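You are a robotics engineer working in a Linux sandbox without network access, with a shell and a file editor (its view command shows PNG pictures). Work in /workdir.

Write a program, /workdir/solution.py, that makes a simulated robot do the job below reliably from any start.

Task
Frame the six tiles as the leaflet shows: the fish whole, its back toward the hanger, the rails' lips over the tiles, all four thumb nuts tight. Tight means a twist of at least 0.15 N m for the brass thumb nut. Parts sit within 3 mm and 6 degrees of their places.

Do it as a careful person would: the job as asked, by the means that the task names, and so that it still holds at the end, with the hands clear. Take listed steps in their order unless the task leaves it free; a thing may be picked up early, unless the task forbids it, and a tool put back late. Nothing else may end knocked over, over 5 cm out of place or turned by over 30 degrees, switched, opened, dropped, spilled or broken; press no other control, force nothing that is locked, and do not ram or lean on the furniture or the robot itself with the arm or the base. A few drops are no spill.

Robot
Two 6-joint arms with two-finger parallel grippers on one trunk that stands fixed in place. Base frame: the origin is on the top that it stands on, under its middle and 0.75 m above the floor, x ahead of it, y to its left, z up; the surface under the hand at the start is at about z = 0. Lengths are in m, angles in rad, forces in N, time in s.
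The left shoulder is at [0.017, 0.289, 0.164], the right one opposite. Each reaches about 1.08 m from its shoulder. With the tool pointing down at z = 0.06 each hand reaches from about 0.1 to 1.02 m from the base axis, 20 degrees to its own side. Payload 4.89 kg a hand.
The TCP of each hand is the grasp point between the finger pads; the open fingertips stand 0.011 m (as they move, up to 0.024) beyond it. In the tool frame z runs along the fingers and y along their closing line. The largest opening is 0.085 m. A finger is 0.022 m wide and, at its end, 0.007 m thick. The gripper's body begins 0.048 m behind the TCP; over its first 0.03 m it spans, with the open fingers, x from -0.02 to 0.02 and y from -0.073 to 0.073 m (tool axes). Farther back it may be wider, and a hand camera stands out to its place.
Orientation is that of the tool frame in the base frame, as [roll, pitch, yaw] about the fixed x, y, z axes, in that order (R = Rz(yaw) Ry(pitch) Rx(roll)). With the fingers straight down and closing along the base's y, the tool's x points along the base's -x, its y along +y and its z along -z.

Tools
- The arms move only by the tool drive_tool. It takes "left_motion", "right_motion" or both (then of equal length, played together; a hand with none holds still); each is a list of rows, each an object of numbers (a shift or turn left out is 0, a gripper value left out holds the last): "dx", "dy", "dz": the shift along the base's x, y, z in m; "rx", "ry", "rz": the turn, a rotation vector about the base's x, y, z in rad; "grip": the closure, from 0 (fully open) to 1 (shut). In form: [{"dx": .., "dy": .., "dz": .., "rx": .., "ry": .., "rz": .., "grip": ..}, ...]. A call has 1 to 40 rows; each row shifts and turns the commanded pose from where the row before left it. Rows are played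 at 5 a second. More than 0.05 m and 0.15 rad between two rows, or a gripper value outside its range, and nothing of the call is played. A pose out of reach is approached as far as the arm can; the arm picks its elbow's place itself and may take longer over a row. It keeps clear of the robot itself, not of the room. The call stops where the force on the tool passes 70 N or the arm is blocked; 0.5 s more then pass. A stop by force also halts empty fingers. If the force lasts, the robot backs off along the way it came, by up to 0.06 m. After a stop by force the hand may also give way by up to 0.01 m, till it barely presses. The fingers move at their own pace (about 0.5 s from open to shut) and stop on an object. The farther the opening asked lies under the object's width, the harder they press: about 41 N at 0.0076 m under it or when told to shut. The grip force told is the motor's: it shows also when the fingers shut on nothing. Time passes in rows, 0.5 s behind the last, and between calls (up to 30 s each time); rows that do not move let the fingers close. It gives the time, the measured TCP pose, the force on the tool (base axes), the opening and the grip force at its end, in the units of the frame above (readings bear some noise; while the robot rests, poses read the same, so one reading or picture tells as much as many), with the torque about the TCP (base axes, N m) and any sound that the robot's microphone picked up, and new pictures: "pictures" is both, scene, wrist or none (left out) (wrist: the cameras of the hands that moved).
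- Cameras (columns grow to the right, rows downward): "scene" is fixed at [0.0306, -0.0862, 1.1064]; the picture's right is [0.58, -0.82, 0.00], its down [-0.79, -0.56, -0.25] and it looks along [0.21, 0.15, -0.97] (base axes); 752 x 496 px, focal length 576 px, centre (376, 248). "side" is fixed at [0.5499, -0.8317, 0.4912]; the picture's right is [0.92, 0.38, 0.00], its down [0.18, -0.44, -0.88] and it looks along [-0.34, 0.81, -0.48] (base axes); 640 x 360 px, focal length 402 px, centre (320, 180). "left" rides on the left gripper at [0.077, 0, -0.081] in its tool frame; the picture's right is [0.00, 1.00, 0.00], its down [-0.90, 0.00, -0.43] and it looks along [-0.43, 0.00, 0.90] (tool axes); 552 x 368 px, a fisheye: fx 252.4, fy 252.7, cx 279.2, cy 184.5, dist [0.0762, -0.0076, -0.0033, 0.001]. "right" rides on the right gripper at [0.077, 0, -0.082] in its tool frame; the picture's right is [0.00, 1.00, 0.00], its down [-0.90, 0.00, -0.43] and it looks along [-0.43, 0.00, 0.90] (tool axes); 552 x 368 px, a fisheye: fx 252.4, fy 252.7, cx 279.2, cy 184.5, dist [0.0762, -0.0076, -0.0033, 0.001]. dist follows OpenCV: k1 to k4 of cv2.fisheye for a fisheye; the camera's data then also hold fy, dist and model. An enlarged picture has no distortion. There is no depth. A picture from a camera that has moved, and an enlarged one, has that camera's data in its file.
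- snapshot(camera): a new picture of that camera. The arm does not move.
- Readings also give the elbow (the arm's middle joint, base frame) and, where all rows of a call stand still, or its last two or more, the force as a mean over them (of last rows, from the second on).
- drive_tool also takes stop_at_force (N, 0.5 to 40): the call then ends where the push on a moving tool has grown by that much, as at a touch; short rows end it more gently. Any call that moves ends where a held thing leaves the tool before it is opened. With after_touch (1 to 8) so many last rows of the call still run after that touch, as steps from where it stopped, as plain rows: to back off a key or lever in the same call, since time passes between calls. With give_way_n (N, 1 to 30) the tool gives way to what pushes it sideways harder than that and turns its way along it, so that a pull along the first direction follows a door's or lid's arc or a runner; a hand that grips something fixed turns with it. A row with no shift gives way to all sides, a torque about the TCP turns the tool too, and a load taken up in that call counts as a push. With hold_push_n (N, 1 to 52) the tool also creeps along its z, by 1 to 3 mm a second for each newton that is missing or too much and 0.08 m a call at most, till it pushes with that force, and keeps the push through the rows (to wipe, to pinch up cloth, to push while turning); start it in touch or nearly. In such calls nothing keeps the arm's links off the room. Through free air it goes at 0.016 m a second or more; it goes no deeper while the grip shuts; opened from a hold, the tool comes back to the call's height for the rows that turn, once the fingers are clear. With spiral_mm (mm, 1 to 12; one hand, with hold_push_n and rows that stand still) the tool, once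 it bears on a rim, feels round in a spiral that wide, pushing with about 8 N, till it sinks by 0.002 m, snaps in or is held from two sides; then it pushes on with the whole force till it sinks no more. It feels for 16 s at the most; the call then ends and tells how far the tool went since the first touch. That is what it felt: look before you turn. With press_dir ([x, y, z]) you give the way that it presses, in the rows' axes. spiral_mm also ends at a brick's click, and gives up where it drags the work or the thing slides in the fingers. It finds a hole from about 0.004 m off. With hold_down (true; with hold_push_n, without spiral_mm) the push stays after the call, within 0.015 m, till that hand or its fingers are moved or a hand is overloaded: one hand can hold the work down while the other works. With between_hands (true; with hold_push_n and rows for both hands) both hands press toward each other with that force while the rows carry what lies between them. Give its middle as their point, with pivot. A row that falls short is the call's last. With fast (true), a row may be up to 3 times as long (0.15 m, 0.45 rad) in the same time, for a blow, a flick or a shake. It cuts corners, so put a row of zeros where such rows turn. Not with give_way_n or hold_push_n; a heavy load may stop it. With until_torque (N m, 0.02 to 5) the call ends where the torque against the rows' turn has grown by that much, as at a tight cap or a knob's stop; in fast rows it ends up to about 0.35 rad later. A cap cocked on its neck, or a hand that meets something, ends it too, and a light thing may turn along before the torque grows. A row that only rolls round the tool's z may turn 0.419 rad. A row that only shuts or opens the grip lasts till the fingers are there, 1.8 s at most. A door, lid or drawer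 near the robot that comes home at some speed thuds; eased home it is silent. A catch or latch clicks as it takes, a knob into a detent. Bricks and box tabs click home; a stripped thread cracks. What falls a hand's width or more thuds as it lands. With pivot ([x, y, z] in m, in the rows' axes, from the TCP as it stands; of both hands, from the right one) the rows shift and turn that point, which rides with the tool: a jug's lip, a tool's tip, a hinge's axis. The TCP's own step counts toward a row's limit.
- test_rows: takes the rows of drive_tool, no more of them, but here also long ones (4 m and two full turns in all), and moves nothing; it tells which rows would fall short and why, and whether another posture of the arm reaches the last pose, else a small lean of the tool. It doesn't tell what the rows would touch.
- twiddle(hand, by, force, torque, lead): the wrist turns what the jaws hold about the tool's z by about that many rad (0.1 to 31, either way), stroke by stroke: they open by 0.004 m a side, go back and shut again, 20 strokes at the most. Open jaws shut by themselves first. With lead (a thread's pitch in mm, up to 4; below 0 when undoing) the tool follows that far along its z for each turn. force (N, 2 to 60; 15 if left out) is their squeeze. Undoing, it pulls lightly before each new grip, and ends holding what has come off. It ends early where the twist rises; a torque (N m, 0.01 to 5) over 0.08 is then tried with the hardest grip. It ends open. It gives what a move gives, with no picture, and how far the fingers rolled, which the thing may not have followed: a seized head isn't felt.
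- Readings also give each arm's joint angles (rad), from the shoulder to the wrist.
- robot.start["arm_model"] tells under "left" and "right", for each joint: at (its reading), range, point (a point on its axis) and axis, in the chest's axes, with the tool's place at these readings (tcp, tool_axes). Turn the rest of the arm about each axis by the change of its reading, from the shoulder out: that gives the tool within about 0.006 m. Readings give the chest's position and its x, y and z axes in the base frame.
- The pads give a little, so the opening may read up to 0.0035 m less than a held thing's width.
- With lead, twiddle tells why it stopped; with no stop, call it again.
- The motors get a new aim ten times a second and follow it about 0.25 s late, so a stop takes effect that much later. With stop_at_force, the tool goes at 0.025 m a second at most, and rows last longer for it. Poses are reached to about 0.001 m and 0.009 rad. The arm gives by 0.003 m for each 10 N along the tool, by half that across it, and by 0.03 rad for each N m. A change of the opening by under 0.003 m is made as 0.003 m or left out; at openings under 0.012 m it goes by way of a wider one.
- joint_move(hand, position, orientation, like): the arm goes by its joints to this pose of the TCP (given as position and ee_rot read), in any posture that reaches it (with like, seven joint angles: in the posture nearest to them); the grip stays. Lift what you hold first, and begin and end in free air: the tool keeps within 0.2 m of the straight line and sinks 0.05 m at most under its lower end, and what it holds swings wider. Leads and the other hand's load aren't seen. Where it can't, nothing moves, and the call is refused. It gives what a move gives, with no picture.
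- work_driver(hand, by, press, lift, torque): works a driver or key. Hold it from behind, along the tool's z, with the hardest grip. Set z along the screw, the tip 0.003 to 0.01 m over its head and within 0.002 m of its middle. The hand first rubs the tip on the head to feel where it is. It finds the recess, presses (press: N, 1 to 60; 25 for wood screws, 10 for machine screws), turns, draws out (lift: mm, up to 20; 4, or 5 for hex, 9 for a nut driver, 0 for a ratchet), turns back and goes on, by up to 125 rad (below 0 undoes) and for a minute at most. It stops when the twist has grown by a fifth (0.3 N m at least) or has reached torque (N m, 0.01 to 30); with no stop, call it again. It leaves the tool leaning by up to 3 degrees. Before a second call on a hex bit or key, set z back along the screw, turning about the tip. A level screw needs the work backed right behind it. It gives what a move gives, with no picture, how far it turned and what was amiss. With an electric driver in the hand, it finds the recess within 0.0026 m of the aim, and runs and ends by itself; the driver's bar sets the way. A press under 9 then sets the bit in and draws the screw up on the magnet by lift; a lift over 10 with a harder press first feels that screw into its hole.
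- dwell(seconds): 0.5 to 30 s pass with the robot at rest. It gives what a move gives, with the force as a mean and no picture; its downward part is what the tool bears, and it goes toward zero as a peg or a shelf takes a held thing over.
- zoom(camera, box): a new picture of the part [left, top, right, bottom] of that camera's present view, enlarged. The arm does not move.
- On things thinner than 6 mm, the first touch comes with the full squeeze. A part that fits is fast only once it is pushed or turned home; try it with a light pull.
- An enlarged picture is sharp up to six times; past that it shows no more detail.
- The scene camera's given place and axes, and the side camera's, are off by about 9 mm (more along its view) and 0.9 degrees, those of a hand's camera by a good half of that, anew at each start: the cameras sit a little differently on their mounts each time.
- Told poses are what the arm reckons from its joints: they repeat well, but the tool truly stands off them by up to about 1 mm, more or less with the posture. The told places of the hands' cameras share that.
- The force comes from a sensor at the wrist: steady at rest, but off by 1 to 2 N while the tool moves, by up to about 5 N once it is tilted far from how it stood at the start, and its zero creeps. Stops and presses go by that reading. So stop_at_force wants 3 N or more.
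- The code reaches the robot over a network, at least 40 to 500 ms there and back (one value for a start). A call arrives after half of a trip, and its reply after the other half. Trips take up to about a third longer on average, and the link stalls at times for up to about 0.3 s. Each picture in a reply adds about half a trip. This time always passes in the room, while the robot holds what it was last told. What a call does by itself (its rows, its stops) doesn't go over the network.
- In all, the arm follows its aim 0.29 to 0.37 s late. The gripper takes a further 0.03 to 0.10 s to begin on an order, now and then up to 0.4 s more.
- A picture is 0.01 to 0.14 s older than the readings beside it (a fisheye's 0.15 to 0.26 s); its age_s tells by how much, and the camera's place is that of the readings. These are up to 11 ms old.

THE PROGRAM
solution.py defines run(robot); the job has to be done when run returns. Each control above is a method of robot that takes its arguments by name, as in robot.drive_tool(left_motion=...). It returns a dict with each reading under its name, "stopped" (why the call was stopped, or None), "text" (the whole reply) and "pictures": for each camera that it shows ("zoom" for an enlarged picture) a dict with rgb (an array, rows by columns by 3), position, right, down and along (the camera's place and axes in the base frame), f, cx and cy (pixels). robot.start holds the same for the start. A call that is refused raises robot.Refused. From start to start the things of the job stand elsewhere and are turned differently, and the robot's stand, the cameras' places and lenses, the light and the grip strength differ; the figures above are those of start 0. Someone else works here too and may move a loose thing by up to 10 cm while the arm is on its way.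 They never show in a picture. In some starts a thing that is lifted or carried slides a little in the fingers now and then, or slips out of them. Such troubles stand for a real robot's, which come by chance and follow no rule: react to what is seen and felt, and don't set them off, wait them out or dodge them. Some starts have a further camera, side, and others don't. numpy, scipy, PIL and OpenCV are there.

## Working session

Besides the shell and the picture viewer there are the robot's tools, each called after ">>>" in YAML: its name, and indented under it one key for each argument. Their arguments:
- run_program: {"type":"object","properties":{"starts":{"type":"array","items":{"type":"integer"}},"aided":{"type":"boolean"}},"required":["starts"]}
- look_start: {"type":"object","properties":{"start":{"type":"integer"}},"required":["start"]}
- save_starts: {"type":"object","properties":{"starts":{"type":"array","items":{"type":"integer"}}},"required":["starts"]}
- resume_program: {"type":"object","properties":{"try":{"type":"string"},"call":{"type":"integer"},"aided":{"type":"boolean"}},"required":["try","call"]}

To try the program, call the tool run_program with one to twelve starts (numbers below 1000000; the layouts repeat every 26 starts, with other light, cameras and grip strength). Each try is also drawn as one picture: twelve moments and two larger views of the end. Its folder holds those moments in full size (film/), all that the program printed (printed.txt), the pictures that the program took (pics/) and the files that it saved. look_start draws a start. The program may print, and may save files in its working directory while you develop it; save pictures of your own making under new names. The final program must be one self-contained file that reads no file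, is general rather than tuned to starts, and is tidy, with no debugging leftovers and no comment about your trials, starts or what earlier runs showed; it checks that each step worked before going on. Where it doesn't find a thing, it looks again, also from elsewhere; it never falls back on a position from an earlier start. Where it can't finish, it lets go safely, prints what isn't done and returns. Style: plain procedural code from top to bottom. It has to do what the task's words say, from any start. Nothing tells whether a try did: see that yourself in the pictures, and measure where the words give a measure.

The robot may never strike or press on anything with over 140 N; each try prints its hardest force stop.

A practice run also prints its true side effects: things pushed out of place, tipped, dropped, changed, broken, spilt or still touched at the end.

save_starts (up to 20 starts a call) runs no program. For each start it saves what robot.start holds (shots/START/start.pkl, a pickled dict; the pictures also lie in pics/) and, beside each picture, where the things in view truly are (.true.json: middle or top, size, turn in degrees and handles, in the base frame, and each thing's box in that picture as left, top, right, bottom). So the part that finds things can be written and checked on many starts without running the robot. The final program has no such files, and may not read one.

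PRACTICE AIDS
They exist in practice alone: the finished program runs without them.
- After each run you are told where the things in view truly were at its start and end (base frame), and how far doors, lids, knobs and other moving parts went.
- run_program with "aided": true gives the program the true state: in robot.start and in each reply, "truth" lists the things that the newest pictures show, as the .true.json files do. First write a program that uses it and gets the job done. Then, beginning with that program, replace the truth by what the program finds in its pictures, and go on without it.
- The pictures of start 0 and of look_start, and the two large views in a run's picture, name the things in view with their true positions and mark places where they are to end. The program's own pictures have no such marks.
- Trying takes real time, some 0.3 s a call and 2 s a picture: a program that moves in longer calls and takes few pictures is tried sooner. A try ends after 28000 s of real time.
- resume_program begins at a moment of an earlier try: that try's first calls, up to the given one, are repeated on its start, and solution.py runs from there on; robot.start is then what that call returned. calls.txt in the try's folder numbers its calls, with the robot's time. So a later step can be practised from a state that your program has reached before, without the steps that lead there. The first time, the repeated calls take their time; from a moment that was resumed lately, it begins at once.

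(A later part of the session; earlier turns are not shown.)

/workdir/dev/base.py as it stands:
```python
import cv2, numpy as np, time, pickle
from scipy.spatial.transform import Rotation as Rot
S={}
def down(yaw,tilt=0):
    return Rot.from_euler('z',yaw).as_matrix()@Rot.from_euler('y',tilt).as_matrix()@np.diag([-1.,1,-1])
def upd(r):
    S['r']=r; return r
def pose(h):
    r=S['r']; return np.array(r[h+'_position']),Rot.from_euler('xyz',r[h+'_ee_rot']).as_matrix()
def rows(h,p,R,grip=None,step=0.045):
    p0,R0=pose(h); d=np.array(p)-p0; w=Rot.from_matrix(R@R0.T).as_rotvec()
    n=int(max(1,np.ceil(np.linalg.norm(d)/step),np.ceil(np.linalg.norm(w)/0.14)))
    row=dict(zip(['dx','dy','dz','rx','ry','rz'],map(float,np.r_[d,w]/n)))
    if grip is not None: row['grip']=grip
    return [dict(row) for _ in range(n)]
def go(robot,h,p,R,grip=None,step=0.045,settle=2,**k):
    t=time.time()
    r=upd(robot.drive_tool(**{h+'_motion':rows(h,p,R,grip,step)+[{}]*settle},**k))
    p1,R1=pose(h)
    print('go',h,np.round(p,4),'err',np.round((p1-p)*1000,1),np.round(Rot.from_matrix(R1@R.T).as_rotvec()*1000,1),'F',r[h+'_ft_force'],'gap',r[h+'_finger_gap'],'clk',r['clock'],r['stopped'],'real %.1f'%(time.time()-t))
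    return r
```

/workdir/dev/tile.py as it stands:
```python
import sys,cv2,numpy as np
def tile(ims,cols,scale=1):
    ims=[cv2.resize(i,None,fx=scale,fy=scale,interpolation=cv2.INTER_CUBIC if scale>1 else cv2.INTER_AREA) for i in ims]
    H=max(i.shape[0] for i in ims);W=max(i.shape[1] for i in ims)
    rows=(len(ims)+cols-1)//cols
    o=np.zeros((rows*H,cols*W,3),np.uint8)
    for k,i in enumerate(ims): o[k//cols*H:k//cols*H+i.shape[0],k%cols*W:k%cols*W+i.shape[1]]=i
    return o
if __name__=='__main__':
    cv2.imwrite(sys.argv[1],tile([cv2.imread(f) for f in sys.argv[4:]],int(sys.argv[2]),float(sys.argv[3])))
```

```bash
cd /workdir/runs; d=$(ls -d * | tail -1); head -50 $d/printed.txt
```

```text
go left [0.4  0.4  0.35] err [-0.2 -0.1 -0.2] [0.4 0.  1.6] F [-0.2, 0.2, -0.3] gap 0.0852 clk 2.5 None real 0.6
go right [ 0.4 -0.3  0.3] err [ 0.  -0.7  0.2] [1.6 2.  3.6] F [0.2, 0.0, 0.0] gap 0.0852 clk 4.5 None real 0.4
go right [ 0.33  -0.015  0.15 ] err [-0.6  0.  -0.1] [-1.6 -4.  -6.6] F [-0.3, -0.1, 0.5] gap 0.0852 clk 7.2 None real 0.6
still [-0.5 -0.1  0. ] [-1. -4. -7.] [0.705, 0.066, 0.0, 2.03, 2.098, 1.574, 0.712]
still [-0.5 -0.1  0. ] [-1. -4. -7.] [0.705, 0.066, 0.0, 2.03, 2.098, 1.574, 0.712]
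still [-0.5 -0.1  0. ] [-1. -4. -7.] [0.705, 0.066, 0.0, 2.03, 2.098, 1.574, 0.712]
dx 0.3 [-0.5 -0.1  0. ] [-1. -4. -7.] [0.705, 0.066, 0.0, 2.03, 2.098, 1.574, 0.712]
dx 0.6 [-0.5 -0.1  0. ] [-1. -4. -7.] [0.705, 0.066, 0.0, 2.03, 2.098, 1.574, 0.712]
dx 0.9 [ 0.4 -0.3 -0.2] [-1. -4. -7.] [0.703, 0.066, 0.0, 2.028, 2.098, 1.573, 0.71]
dx 1.2 [ 0.4 -0.3 -0.2] [-1. -4. -7.] [0.703, 0.066, 0.0, 2.028, 2.098, 1.574, 0.71]
dx 1.5 [ 0.4 -0.3 -0.2] [-1. -4. -7.] [0.703, 0.066, 0.0, 2.028, 2.098, 1.574, 0.71]
dx 1.8 [ 1.5 -0.4 -0.1] [-1. -4. -7.] [0.703, 0.068, 0.0, 2.026, 2.098, 1.573, 0.709]
dx 2.1 [ 1.5 -0.4 -0.1] [-1. -4. -7.] [0.703, 0.068, 0.0, 2.026, 2.098, 1.574, 0.709]
dx 2.4 [ 1.5 -0.4 -0.1] [-1. -4. -7.] [0.703, 0.068, 0.0, 2.026, 2.098, 1.574, 0.709]
dx 2.7 [ 2.5 -0.4 -0.2] [-1. -4. -7.] [0.702, 0.07, 0.0, 2.026, 2.098, 1.573, 0.707]
dx 3.0 [ 2.5 -0.4 -0.2] [-1. -4. -7.] [0.702, 0.07, 0.0, 2.026, 2.098, 1.574, 0.707]
dx 2.7 [ 2.5 -0.4 -0.2] [-1. -4. -7.] [0.702, 0.07, 0.0, 2.026, 2.098, 1.574, 0.707]
dx 2.4 [ 1.6 -0.3 -0.2] [-1. -4. -7.] [0.703, 0.068, 0.0, 2.028, 2.098, 1.574, 0.709]
dx 2.1 [ 1.6 -0.3 -0.2] [-1. -4. -7.] [0.703, 0.068, 0.0, 2.026, 2.098, 1.574, 0.709]
dx 1.8 [ 1.6 -0.3 -0.2] [-1. -4. -7.] [0.703, 0.068, 0.0, 2.026, 2.098, 1.574, 0.709]
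dx 1.5 [ 1.6 -0.3 -0.2] [-1. -4. -7.] [0.703, 0.068, 0.0, 2.026, 2.098, 1.574, 0.709]
dx 1.2 [ 0.5 -0.3 -0.3] [-1. -4. -7.] [0.703, 0.066, 0.0, 2.028, 2.098, 1.574, 0.71]
dx 0.9 [ 0.5 -0.3 -0.3] [-1. -4. -7.] [0.703, 0.066, 0.0, 2.028, 2.098, 1.574, 0.71]
dx 0.6 [ 0.5 -0.3 -0.3] [-1. -4. -7.] [0.703, 0.066, 0.0, 2.028, 2.098, 1.574, 0.71]
dx 0.3 [-0.4 -0.4 -0.1] [-1. -4. -7.] [0.705, 0.066, 0.0, 2.03, 2.098, 1.574, 0.712]
dx 0.0 [-0.4 -0.4 -0.1] [-1. -4. -7.] [0.705, 0.066, 0.0, 2.03, 2.098, 1.574, 0.712]
dy 0.3 [-0.7  0.4 -0.2] [-1. -4. -7.] [0.707, 0.068, 0.0, 2.028, 2.098, 1.574, 0.712]
dy 0.6 [-0.6  0.4 -0.2] [-1. -4. -7.] [0.707, 0.066, 0.0, 2.028, 2.098, 1.574, 0.712]
dy 0.9 [-0.7  0.4 -0.2] [-1. -4. -7.] [0.707, 0.066, 0.0, 2.028, 2.098, 1.574, 0.712]
dy 1.2 [-0.5  1.5 -0.5] [-1. -4. -7.] [0.709, 0.07, 0.0, 2.026, 2.098, 1.574, 0.714]
dy 1.5 [-0.5  1.4 -0.5] [-1. -4. -7.] [0.709, 0.07, 0.0, 2.026, 2.098, 1.574, 0.714]
dy 1.8 [-0.5  1.4 -0.4] [-1. -4. -7.] [0.709, 0.07, 0.0, 2.026, 2.098, 1.574, 0.714]
dy 2.1 [-0.4  2.4 -0.4] [-1. -4. -7.] [0.71, 0.072, 0.0, 2.025, 2.098, 1.574, 0.716]
dy 2.4 [-0.4  2.3 -0.4] [-1. -4. -7.] [0.71, 0.072, 0.0, 2.025, 2.098, 1.574, 0.716]
dy 2.7 [-0.4  2.3 -0.4] [-1. -4. -7.] [0.71, 0.072, 0.0, 2.025, 2.098, 1.574, 0.716]
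dy 3.0 [-0.4  3.3 -0.4] [-1. -4. -7.] [0.712, 0.073, 0.0, 2.023, 2.098, 1.574, 0.717]
dy 2.7 [-0.5  2.6 -0.4] [-1. -4. -7.] [0.71, 0.072, 0.0, 2.025, 2.098, 1.574, 0.716]
dy 2.4 [-0.4  2.4 -0.3] [-1. -4. -7.] [0.71, 0.072, 0.0, 2.025, 2.098, 1.574, 0.716]
dy 2.1 [-0.5  2.4 -0.3] [-1. -4. -7.] [0.71, 0.072, 0.0, 2.025, 2.098, 1.574, 0.716]
dy 1.8 [-0.5  2.4 -0.3] [-1. -4. -7.] [0.71, 0.072, 0.0, 2.025, 2.098, 1.574, 0.716]
dy 1.5 [-0.6  1.1 -0.6] [-1. -4. -7.] [0.709, 0.07, 0.0, 2.026, 2.098, 1.574, 0.714]
dy 1.2 [-0.6  1.1 -0.6] [-1. -4. -7.] [0.709, 0.07, 0.0, 2.026, 2.098, 1.574, 0.714]
dy 0.9 [-0.6  1.1 -0.6] [-1. -4. -7.] [0.709, 0.07, 0.0, 2.026, 2.098, 1.574, 0.714]
dy 0.6 [-0.3  0.4 -0.5] [-1. -4. -7.] [0.707, 0.068, 0.0, 2.03, 2.098, 1.573, 0.712]
dy 0.3 [-0.3  0.4 -0.5] [-1. -4. -7.] [0.707, 0.068, 0.0, 2.03, 2.098, 1.574, 0.712]
dy 0.0 [-0.3  0.4 -0.5] [-1. -4. -7.] [0.707, 0.068, 0.0, 2.03, 2.098, 1.574, 0.712]
dz 0.3 [-0.3  0.4 -0.5] [-1. -4. -7.] [0.707, 0.068, 0.0, 2.03, 2.098, 1.574, 0.712]
dz 0.6 [-0.4  0.3  0.5] [-1. -4. -7.] [0.707, 0.066, 0.0, 2.028, 2.096, 1.574, 0.712]
dz 0.9 [-0.5  0.3  0.4] [-1. -4. -7.] [0.707, 0.066, 0.0, 2.028, 2.096, 1.574, 0.712]
dz 1.2 [-0.4  0.3  0.4] [-1. -4. -7.] [0.707, 0.066, 0.0, 2.028, 2.096, 1.574, 0.712]
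```

```bash
cd /workdir; cat >> dev/base.py <<'E'
def proj(p,P):
    d=np.atleast_2d(P)-p['position']; c=np.stack([d@p['right'],d@p['down'],d@p['along']],-1)
    if 'dist' in p:
        r=np.hypot(c[:,0],c[:,1]); t=np.arctan2(r,c[:,2]); k=p['dist']
        s=t*(1+k[0]*t**2+k[1]*t**4+k[2]*t**6+k[3]*t**8)/np.maximum(r,1e-9)
        return np.stack([p['cx']+p['f']*s*c[:,0],p['cy']+p['fy']*s*c[:,1]],-1)
    return np.stack([p['cx']+p['f']*c[:,0]/c[:,2],p['cy']+p['f']*c[:,1]/c[:,2]],-1)
def zoomon(robot,cam,p,P,pad=5):
    uv=proj(p,P); H,W=p['rgb'].shape[:2]
    b=[max(0,uv[:,0].min()-pad),max(0,uv[:,1].min()-pad),min(W,uv[:,0].max()+pad),min(H,uv[:,1].max()+pad)]
    return robot.zoom(camera=cam,box=[int(x) for x in b])['pictures']['zoom']
def boxpts(c,yaw,sx,sy,z0,z1):
    R=Rot.from_euler('z',yaw,degrees=True).as_matrix()
    return np.array([[i*sx/2,j*sy/2,z] for i in(-1,1) for j in(-1,1) for z in(z0,z1)])@R.T+np.r_[c[:2],0]
E
cat dev/base.py > solution.py; cat >> solution.py <<'E'
def run(robot):
    upd(robot.start); D=[]
    go(robot,'left',[0.40,0.45,0.35],down(0))
    go(robot,'right',[0.40,-0.3,0.30],down(0))
    B=np.array([0.312,-0.015,0])
    def view(tag,c,yaw,z,back,pts,tilt=0):
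        R=down(np.radians(yaw),tilt)
        r=go(robot,'right',np.array([c[0],c[1],z])+down(np.radians(yaw))[:,0]*back,R,pictures='wrist')
        p=r['pictures']['right']
        D.append(dict(tag=tag,fish=p,zoom=[zoomon(robot,'right',p,q,12) for q in pts],pos=r['right_position'],rot=r['right_ee_rot'],q=r['right_joint angles']))
    bp=[boxpts(B,-88,.196,.145,0,.037)]
    for yaw,z,back in ((0,.15,-.02),(0,.08,-.03),(60,.10,-.02),(120,.15,-.02),(180,.10,-.03),(90,.08,-.04),(-10,.22,0),(-60,.10,-.02),(-110,.15,-.02)):
        view('board',B,yaw,z,back,bp)
    st=B+Rot.from_euler('z',-88,degrees=True).apply([.087,-.0615,0])
    view('stud',st,0,.07,0,[boxpts(st,0,.02,.02,0.01,.04)])
    view('stud',st,0,.07,-.077,[boxpts(st,0,.02,.02,0.01,.04)])
    for yaw,back in((0,0),(0,-.077),(90,0)):
        c=[0.333,-0.182]; view('nut',c,yaw,.06,back,[boxpts(c,0,.03,.03,0,.014)])
    for yaw,back in((0,-.04),(90,0),(-90,0),(90,-.077)):
        c=np.array([0.257,-0.259]); e=np.array([.06,0]); view('short',c,yaw,.06,back,[boxpts(c,177,.15,.03,0,.015),boxpts(c+e,177,.04,.03,0,.015),boxpts(c-e,177,.04,.03,0,.015)])
    for yaw,back in((0,0),(0,-.05),(90,-.04),(-90,-.04)):
        c=np.array([0.432,-0.193]); e=np.array([0,.085]); view('long',c,yaw,.10,back,[boxpts(c,92,.2,.03,0,.015),boxpts(c+e,92,.04,.03,0,.015),boxpts(c-e,92,.04,.03,0,.015)])
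    go(robot,'right',[0.3,-0.15,0.12],down(0))
    for yaw,c in((180,[0.10,-0.10]),(150,[0.16,0.0]),(90,[0.05,-0.16])):
        view('pole',c,yaw,.16,0,[])
    go(robot,'right',[0.36,-0.36,0.10],down(np.pi/2))
    sp=robot.start['pictures']['side']
    for yaw in (112,22):
      for g in (0,0.4,0.7):
        go(robot,'right',[0.36,-0.36,0.06],down(np.radians(yaw)),grip=g)
        D.append(dict(tag='grip',zoom=[zoomon(robot,'side',sp,boxpts([.36,-.36],22,.26,.05,0.02,.25))],pos=S['r']['right_position'],rot=S['r']['right_ee_rot'],gap=S['r']['right_finger_gap']))
    for g in (0,0.25,0.44,0.6,0.72,1):
        go(robot,'right',[0.36,-0.36,0.032],down(0),grip=g,settle=4)
        r=upd(robot.drive_tool(right_motion=[{'dz':-0.001}]*26,stop_at_force=4))
        print('touch',g,r['right_finger_gap'],r['right_position'],r['right_ft_force'],r['stopped'])
        r=upd(robot.dwell(seconds=0.6)); print(r['right_position'],r['right_mean force'])
        go(robot,'right',[0.36,-0.36,0.034],down(0))
    pickle.dump(D,open('D.pkl','wb'))
E
```

```text
(no output)
```

>>> run_program:
  starts: [17]

```text
start 17: the program ran to its end; ended at 148 s after 103 calls; force stops 0; side effects: none; picture: runs/006_start17/film.png
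truly, at the start (base frame, m): picture backboard middle [0.312, -0.015, 0.019], turned -88.0 degrees; blue picture tile middle [0.342, 0.17, 0.005], turned -92.0 degrees; pink picture tile middle [0.126, 0.069, 0.005], turned -173.0 degrees; yellow picture tile middle [0.146, 0.169, 0.005], turned 41.0 degrees; green picture tile middle [0.446, 0.327, 0.005], turned -80.0 degrees; purple picture tile middle [0.34, 0.32, 0.005], turned -154.0 degrees; orange picture tile middle [0.048, 0.163, 0.005], turned -34.0 degrees; short frame rail middle [0.115, -0.094, 0.008], turned -23.0 degrees; long frame rail middle [0.474, 0.119, 0.008], turned -88.0 degrees; short frame rail middle [0.257, -0.259, 0.008], turned 177.0 degrees; long frame rail middle [0.432, -0.193, 0.008], turned 92.0 degrees; brass thumb nut middle [0.333, -0.182, 0.007], turned -151.0 degrees; brass thumb nut middle [0.118, -0.27, 0.007], turned 179.0 degrees; brass thumb nut middle [0.469, -0.448, 0.007], turned 45.0 degrees; brass thumb nut middle [0.48, -0.208, 0.007], turned -73.0 degrees; tile picture leaflet middle [0.611, -0.149, 0.133], turned -91.0 degrees
truly, at the end (base frame, m): picture backboard middle [0.312, -0.015, 0.019], turned -88.0 degrees; blue picture tile middle [0.342, 0.17, 0.005], turned -92.0 degrees; pink picture tile middle [0.126, 0.069, 0.005], turned -173.0 degrees; yellow picture tile middle [0.146, 0.169, 0.005], turned 41.0 degrees; green picture tile middle [0.446, 0.327, 0.005], turned -80.0 degrees; purple picture tile middle [0.34, 0.32, 0.005], turned -154.0 degrees; orange picture tile middle [0.048, 0.163, 0.005], turned -34.0 degrees; short frame rail middle [0.115, -0.094, 0.008], turned -23.0 degrees; long frame rail middle [0.474, 0.119, 0.008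], turned -88.0 degrees; short frame rail middle [0.257, -0.259, 0.008], turned 177.0 degrees; long frame rail middle [0.432, -0.193, 0.008], turned 92.0 degrees; brass thumb nut middle [0.333, -0.182, 0.007], turned -151.0 degrees; brass thumb nut middle [0.118, -0.27, 0.007], turned 179.0 degrees; brass thumb nut middle [0.469, -0.448, 0.007], turned 45.0 degrees; brass thumb nut middle [0.48, -0.208, 0.007], turned -73.0 degrees; unfired bud vase middle [0.58, -0.51, 0.038], turned -90.0 degrees
 1.6 -7.  -5.6] F [0.3, 0.1, 0.3] gap 0.0643 clk 112.5 None real 0.3
touch 0.25 0.0643 [0.3599, -0.3594, 0.0175] [0.3, -0.1, 1.0] stopped in row 17 (right hand): the force on the tool changed by as much as was asked; the commanded pose now lies on the row's line, as far along as the tool got
[0.3599, -0.3594, 0.0176] [0.42, -0.3, 0.84]
go right [ 0.36  -0.36   0.034] err [-0.1  0.1 -0.1] [-7.6  2.   3.6] F [0.3, 0.2, -0.5] gap 0.0643 clk 119.0 None real 0.3
go right [ 0.36  -0.36   0.032] err [-0.1 -0.1 -0.4] [1.6 2.  3.6] F [0.4, 0.3, 0.8] gap 0.0485 clk 120.8 None real 0.3
touch 0.44 0.0485 [0.3604, -0.36, 0.0209] [0.0, 0.2, 0.9] stopped in row 14 (right hand): the force on the tool changed by as much as was asked; the commanded pose now lies on the row's line, as far along as the tool got
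[0.3604, -0.36, 0.0209] [0.13, 0.24, 0.92]
go right [ 0.36  -0.36   0.034] err [-0.7  0.  -0.1] [ 1.6  2.  -5.6] F [0.2, 0.0, 0.3] gap 0.0485 clk 126.7 None real 0.3
go right [ 0.36  -0.36   0.032] err [ 0.7 -0.1 -0.1] [ 1.6 -2.   1.6] F [0.6, -0.4, 0.2] gap 0.0343 clk 128.4 None real 0.3
touch 0.6 0.0343 [0.3604, -0.3602, 0.0225] [0.0, -0.1, 1.0] stopped in row 12 (right hand): the force on the tool changed by as much as was asked; the commanded pose now lies on the row's line, as far along as the tool got
[0.3604, -0.3602, 0.0225] [0.17, -0.17, 0.87]
go right [ 0.36  -0.36   0.034] err [0.1 0.  0.1] [ 1.6 -2.   1.6] F [0.2, 0.2, 0.2] gap 0.0343 clk 133.8 None real 0.3
go right [ 0.36  -0.36   0.032] err [ 0.2 -0.1  0.2] [ 1.6 -2.   1.6] F [-0.3, 0.5, 0.3] gap 0.0245 clk 135.5 None real 0.4
touch 0.72 0.0245 [0.3605, -0.3602, 0.0233] [0.5, 0.0, 0.8] stopped in row 12 (right hand): the force on the tool changed by as much as was asked; the commanded pose now lies on the row's line, as far along as the tool got
[0.3604, -0.3602, 0.0234] [0.3, -0.1, 0.54]
go right [ 0.36  -0.36   0.034] err [-0.6 -0.3 -0.4] [-3.6  2.  -5.6] F [0.5, 0.2, -0.2] gap 0.0245 clk 141.0 None real 0.3
go right [ 0.36  -0.36   0.032] err [0.2 0.7 0.7] [-3.6  2.   3.6] F [-0.1, 0.0, 0.2] gap 0.0 clk 142.7 None real 0.4
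touch 1 0.0 [0.3606, -0.3597, 0.0233] [1.1, 0.3, 0.4] stopped in row 11 (right hand): the force on the tool changed by as much as was asked; the commanded pose now lies on the row's line, as far along as the tool got
[0.3605, -0.3597, 0.0233] [0.67, 0.19, 0.49]
go right [ 0.36  -0.36   0.034] err [-0.9  0.3 -0.4] [ 5.6  2.  -5.6] F [-0.2, -0.1, -0.2] gap 0.0 clk 148.1 None real 0.5
```

```bash
cd /workdir/runs; d=$(ls -d * | tail -1); echo $d; head -32 $d/printed.txt | cut -c1-170
```

```text
006_start17
go left [0.4  0.45 0.35] err [-0.5 -0.8 -0.3] [0.4 0.  1.6] F [0.1, 0.2, 0.2] gap 0.0852 clk 2.8 None real 0.6
go right [ 0.4 -0.3  0.3] err [ 0.1 -0.2 -0.4] [1.6 2.  3.6] F [-0.3, 0.0, 0.3] gap 0.0852 clk 4.7 None real 0.5
go right [ 0.332 -0.015  0.15 ] err [-0.5 -0.8  0.2] [-1.6 -4.  -6.6] F [-0.6, -0.8, 0.3] gap 0.0852 clk 7.5 None real 1.2
go right [ 0.342 -0.015  0.08 ] err [0.1 0.  0.1] [0.4 5.  1.6] F [-0.2, -0.5, 0.2] gap 0.0852 clk 9.1 None real 0.7
go right [0.322  0.0023 0.1   ] err [0.5 0.3 0.2] [-1.5  1.4  1.4] F [0.1, -0.2, -0.2] gap 0.0852 clk 12.0 None real 1.2
go right [0.302  0.0023 0.15  ] err [-0.5  0.4 -0.1] [ 6.1 -0.6 -2.8] F [0.4, -0.3, 0.1] gap 0.0852 clk 14.9 None real 1.2
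go right [ 0.282 -0.015  0.1  ] err [ 0.4 -0.4  0.3] [-8.6  2.   0. ] F [-0.6, 0.2, 0.3] gap 0.0852 clk 17.8 None real 1.1
go right [0.312 0.025 0.08 ] err [ 0.3  0.8 -0.4] [-5.  -6.6  6.8] F [0.0, -0.2, 0.6] gap 0.0852 clk 21.4 None real 1.4
go right [ 0.312 -0.015  0.22 ] err [0.2 0.6 0.1] [ 5.  -3.9 -3.1] F [-0.3, -0.4, 0.1] gap 0.0852 clk 25.3 None real 1.3
go right [ 0.322  -0.0323  0.1   ] err [-0.1 -0.3  0.4] [-5.   4.7  1.6] F [0.1, 0.4, 0.8] gap 0.0852 clk 28.0 None real 1.2
go right [ 0.3052 -0.0338  0.15  ] err [ 0.3 -0.2 -0.4] [ 3.9 -1.  -1.7] F [-0.5, 0.3, -0.5] gap 0.0852 clk 30.7 None real 1.2
go right [ 0.2536 -0.1041  0.07  ] err [-0.4 -0.2  0.1] [ 6.6  2.  -8.6] F [0.1, 0.0, 0.6] gap 0.0852 clk 34.8 None real 1.5
go right [ 0.3306 -0.1041  0.07  ] err [ 0.8  0.4 -0.6] [-1.6 -0.   1.6] F [-0.3, -0.2, 0.3] gap 0.0852 clk 36.4 None real 0.8
go right [ 0.333 -0.182  0.06 ] err [-0.4 -0.1  0.2] [-1.6 -2.   1.6] F [0.1, 0.4, 0.5] gap 0.0852 clk 38.1 None real 1.0
go right [ 0.41  -0.182  0.06 ] err [-0.1  0.4  0.1] [-1.6 -0.   1.6] F [-0.7, -0.2, 0.1] gap 0.0852 clk 39.8 None real 0.8
go right [ 0.333 -0.182  0.06 ] err [ 0.2  0.4 -0.3] [ 4.   1.6 -3.2] F [0.1, -0.4, 0.1] gap 0.0852 clk 43.5 None real 1.4
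go right [ 0.297 -0.259  0.06 ] err [ 0.2 -0.9 -0.2] [ 3.6  0.  10.6] F [0.4, 0.0, 0.1] gap 0.0852 clk 47.1 None real 1.2
go right [ 0.257 -0.259  0.06 ] err [-0.3 -0.1  0.4] [-0.  -1.6 -8.2] F [0.2, 0.1, 0.0] gap 0.0852 clk 51.0 None real 1.4
go right [ 0.257 -0.259  0.06 ] err [-0.3  0.3 -0.1] [ 5.   0.6 -1.8] F [0.3, -0.1, 0.0] gap 0.0852 clk 57.1 None real 2.0
go right [ 0.257 -0.182  0.06 ] err [ -0.3 -46.9   0.4] [-8.0000e-01 -2.3000e+00  1.9058e+03] F [-0.4, -0.3, 0.7] gap 0.0852 clk 60.1 None real 1.4
go right [ 0.432 -0.193  0.1  ] err [-1.4 -1.1  0.3] [-5.6  3.   3.6] F [0.0, -0.4, 0.2] gap 0.0852 clk 65.8 None real 1.9
go right [ 0.482 -0.193  0.1  ] err [0.  0.3 0.2] [ 3.6 -5.   3.6] F [-0.5, 0.1, 0.0] gap 0.0852 clk 67.7 None real 0.8
go right [ 0.432 -0.153  0.1  ] err [-0.5 -0.1 -0.1] [-2.  -3.6 -6.2] F [0.5, 0.2, 0.1] gap 0.0852 clk 71.5 None real 1.2
go right [ 0.432 -0.233  0.1  ] err [ 0.1 -0.8 -0.3] [ 2.  -0.6  0.2] F [0.7, 0.3, 0.2] gap 0.0852 clk 77.6 None real 1.7
go right [ 0.3  -0.15  0.12] err [-0.4  0.2  0.2] [ 3.6 -4.  -0.6] F [0.3, 0.5, 0.5] gap 0.0852 clk 81.5 None real 1.0
go right [ 0.1  -0.1   0.16] err [ 58.2 -14.2 -11.5] [-1.00e-01 -3.50e+00  9.11e+02] F [0.9, 0.1, -0.1] gap 0.0852 clk 85.6 None real 1.6
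go right [0.16 0.   0.16] err [  -1.2 -113.9  -11.7] [   3.6    1.8 1427.6] F [0.6, 0.1, 0.2] gap 0.0852 clk 86.6 None real 0.8
go right [ 0.05 -0.16  0.16] err [108.9  45.1 -11.4] [ 4.4000e+00 -1.5000e+00  2.4768e+03] F [0.7, 0.2, 0.4] gap 0.0852 clk 87.6 None real 0.7
go right [ 0.36 -0.36  0.1 ] err [-198.6  242.3   48.4] [   7.5  -12.4 2458.8] F [-0.2, 0.1, 0.1] gap 0.0852 clk 88.6 None real 0.3
go right [ 0.36 -0.36  0.06] err [-195.   238.2   86.3] [  15.3   -7.3 2052.8] F [-0.1, 0.6, 0.2] gap 0.0852 clk 89.5 None real 0.3
go right [ 0.36 -0.36  0.06] err [-192.2  233.8   86. ] [  15.4   -6.3 2031.8] F [0.1, 0.1, 0.3] gap 0.0511 clk 91.2 None real 0.5
go right [ 0.36 -0.36  0.06] err [-188.5  230.    84.9] [  27.9  -10.  2010.8] F [0.0, 0.7, 0.2] gap 0.0252 clk 92.3 None real 0.3
```

```bash
cd /workdir; cat > tmp/v.py <<'E'
import pickle,cv2,sys; sys.path.insert(0,'dev')
from tile import tile
D=pickle.load(open('runs/006_start17/D.pkl','rb'))
for i,d in enumerate(D): print(i,d['tag'],[z['f'] for z in d['zoom']],d['pos'],d['rot'])
cv2.imwrite('tmp/a.png',tile([D[1]['zoom'][0]['rgb'],D[9]['zoom'][0]['rgb'],D[10]['zoom'][0]['rgb'],D[11]['zoom'][0]['rgb'],D[12]['zoom'][0]['rgb'],D[14]['zoom'][2]['rgb'],D[15]['zoom'][0]['rgb'],D[16]['zoom'][0]['rgb'],D[20]['zoom'][2]['rgb']],3,0.9)[...,::-1])
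E
python3 tmp/v.py | head -24
```

```text
0 board [418.9] [0.3315, -0.0158, 0.1502] [-3.14, 0.004, 3.135]
1 board [254.1] [0.3421, -0.015, 0.0801] [-3.142, -0.005, -3.14]
2 board [285.6] [0.3225, 0.0026, 0.1002] [-3.142, -0.002, -2.093]
3 board [383.2] [0.3015, 0.0027, 0.1499] [-3.138, 0.005, -1.05]
4 board [297.3] [0.2824, -0.0154, 0.1003] [3.133, 0.002, 0.0]
5 board [328.0] [0.3123, 0.0258, 0.0796] [-3.135, -0.005, -1.564]
6 board [550.5] [0.3122, -0.0144, 0.2201] [3.136, 0.003, 2.964]
7 board [294.2] [0.3219, -0.0326, 0.1004] [-3.135, 0.002, 2.096]
8 board [405.5] [0.3055, -0.034, 0.1496] [3.142, -0.004, 1.22]
9 stud [1710.9] [0.2532, -0.1043, 0.0701] [3.135, -0.002, 3.133]
10 stud [1623.4] [0.3314, -0.1037, 0.0694] [-3.14, 0.0, -3.14]
11 nut [1761.0] [0.3326, -0.1821, 0.0602] [-3.14, 0.002, -3.14]
12 nut [1339.8] [0.4099, -0.1816, 0.0601] [-3.14, 0.0, -3.14]
13 nut [1752.8] [0.3332, -0.1816, 0.0597] [3.14, 0.004, -1.574]
14 short [456.4, 1507.7, 1271.3] [0.2972, -0.2599, 0.0598] [3.138, 0.0, -3.131]
15 short [461.7, 1249.0, 1215.8] [0.2567, -0.2591, 0.0604] [-3.14, 0.0, -1.579]
16 short [459.6, 1201.7, 1250.4] [0.2567, -0.2587, 0.0599] [-3.141, -0.005, 1.569]
17 short [513.2, 1047.6, 1467.1] [0.2567, -0.2289, 0.0604] [-3.141, -0.002, 0.335]
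18 long [440.7, 1430.4, 1428.6] [0.4306, -0.1941, 0.1003] [-3.136, -0.003, -3.138]
19 long [381.1, 1228.9, 1196.7] [0.482, -0.1927, 0.1002] [3.138, 0.005, -3.138]
20 long [474.2, 1802.6, 1563.4] [0.4315, -0.1531, 0.0999] [-3.138, -0.002, -1.577]
21 long [478.2, 1582.9, 1802.6] [0.4321, -0.2338, 0.0997] [3.141, -0.002, 1.571]
22 pole [] [0.1582, -0.1142, 0.1485] [3.14, -0.003, 0.911]
23 pole [] [0.1588, -0.1139, 0.1483] [-3.138, 0.001, 0.904]
```

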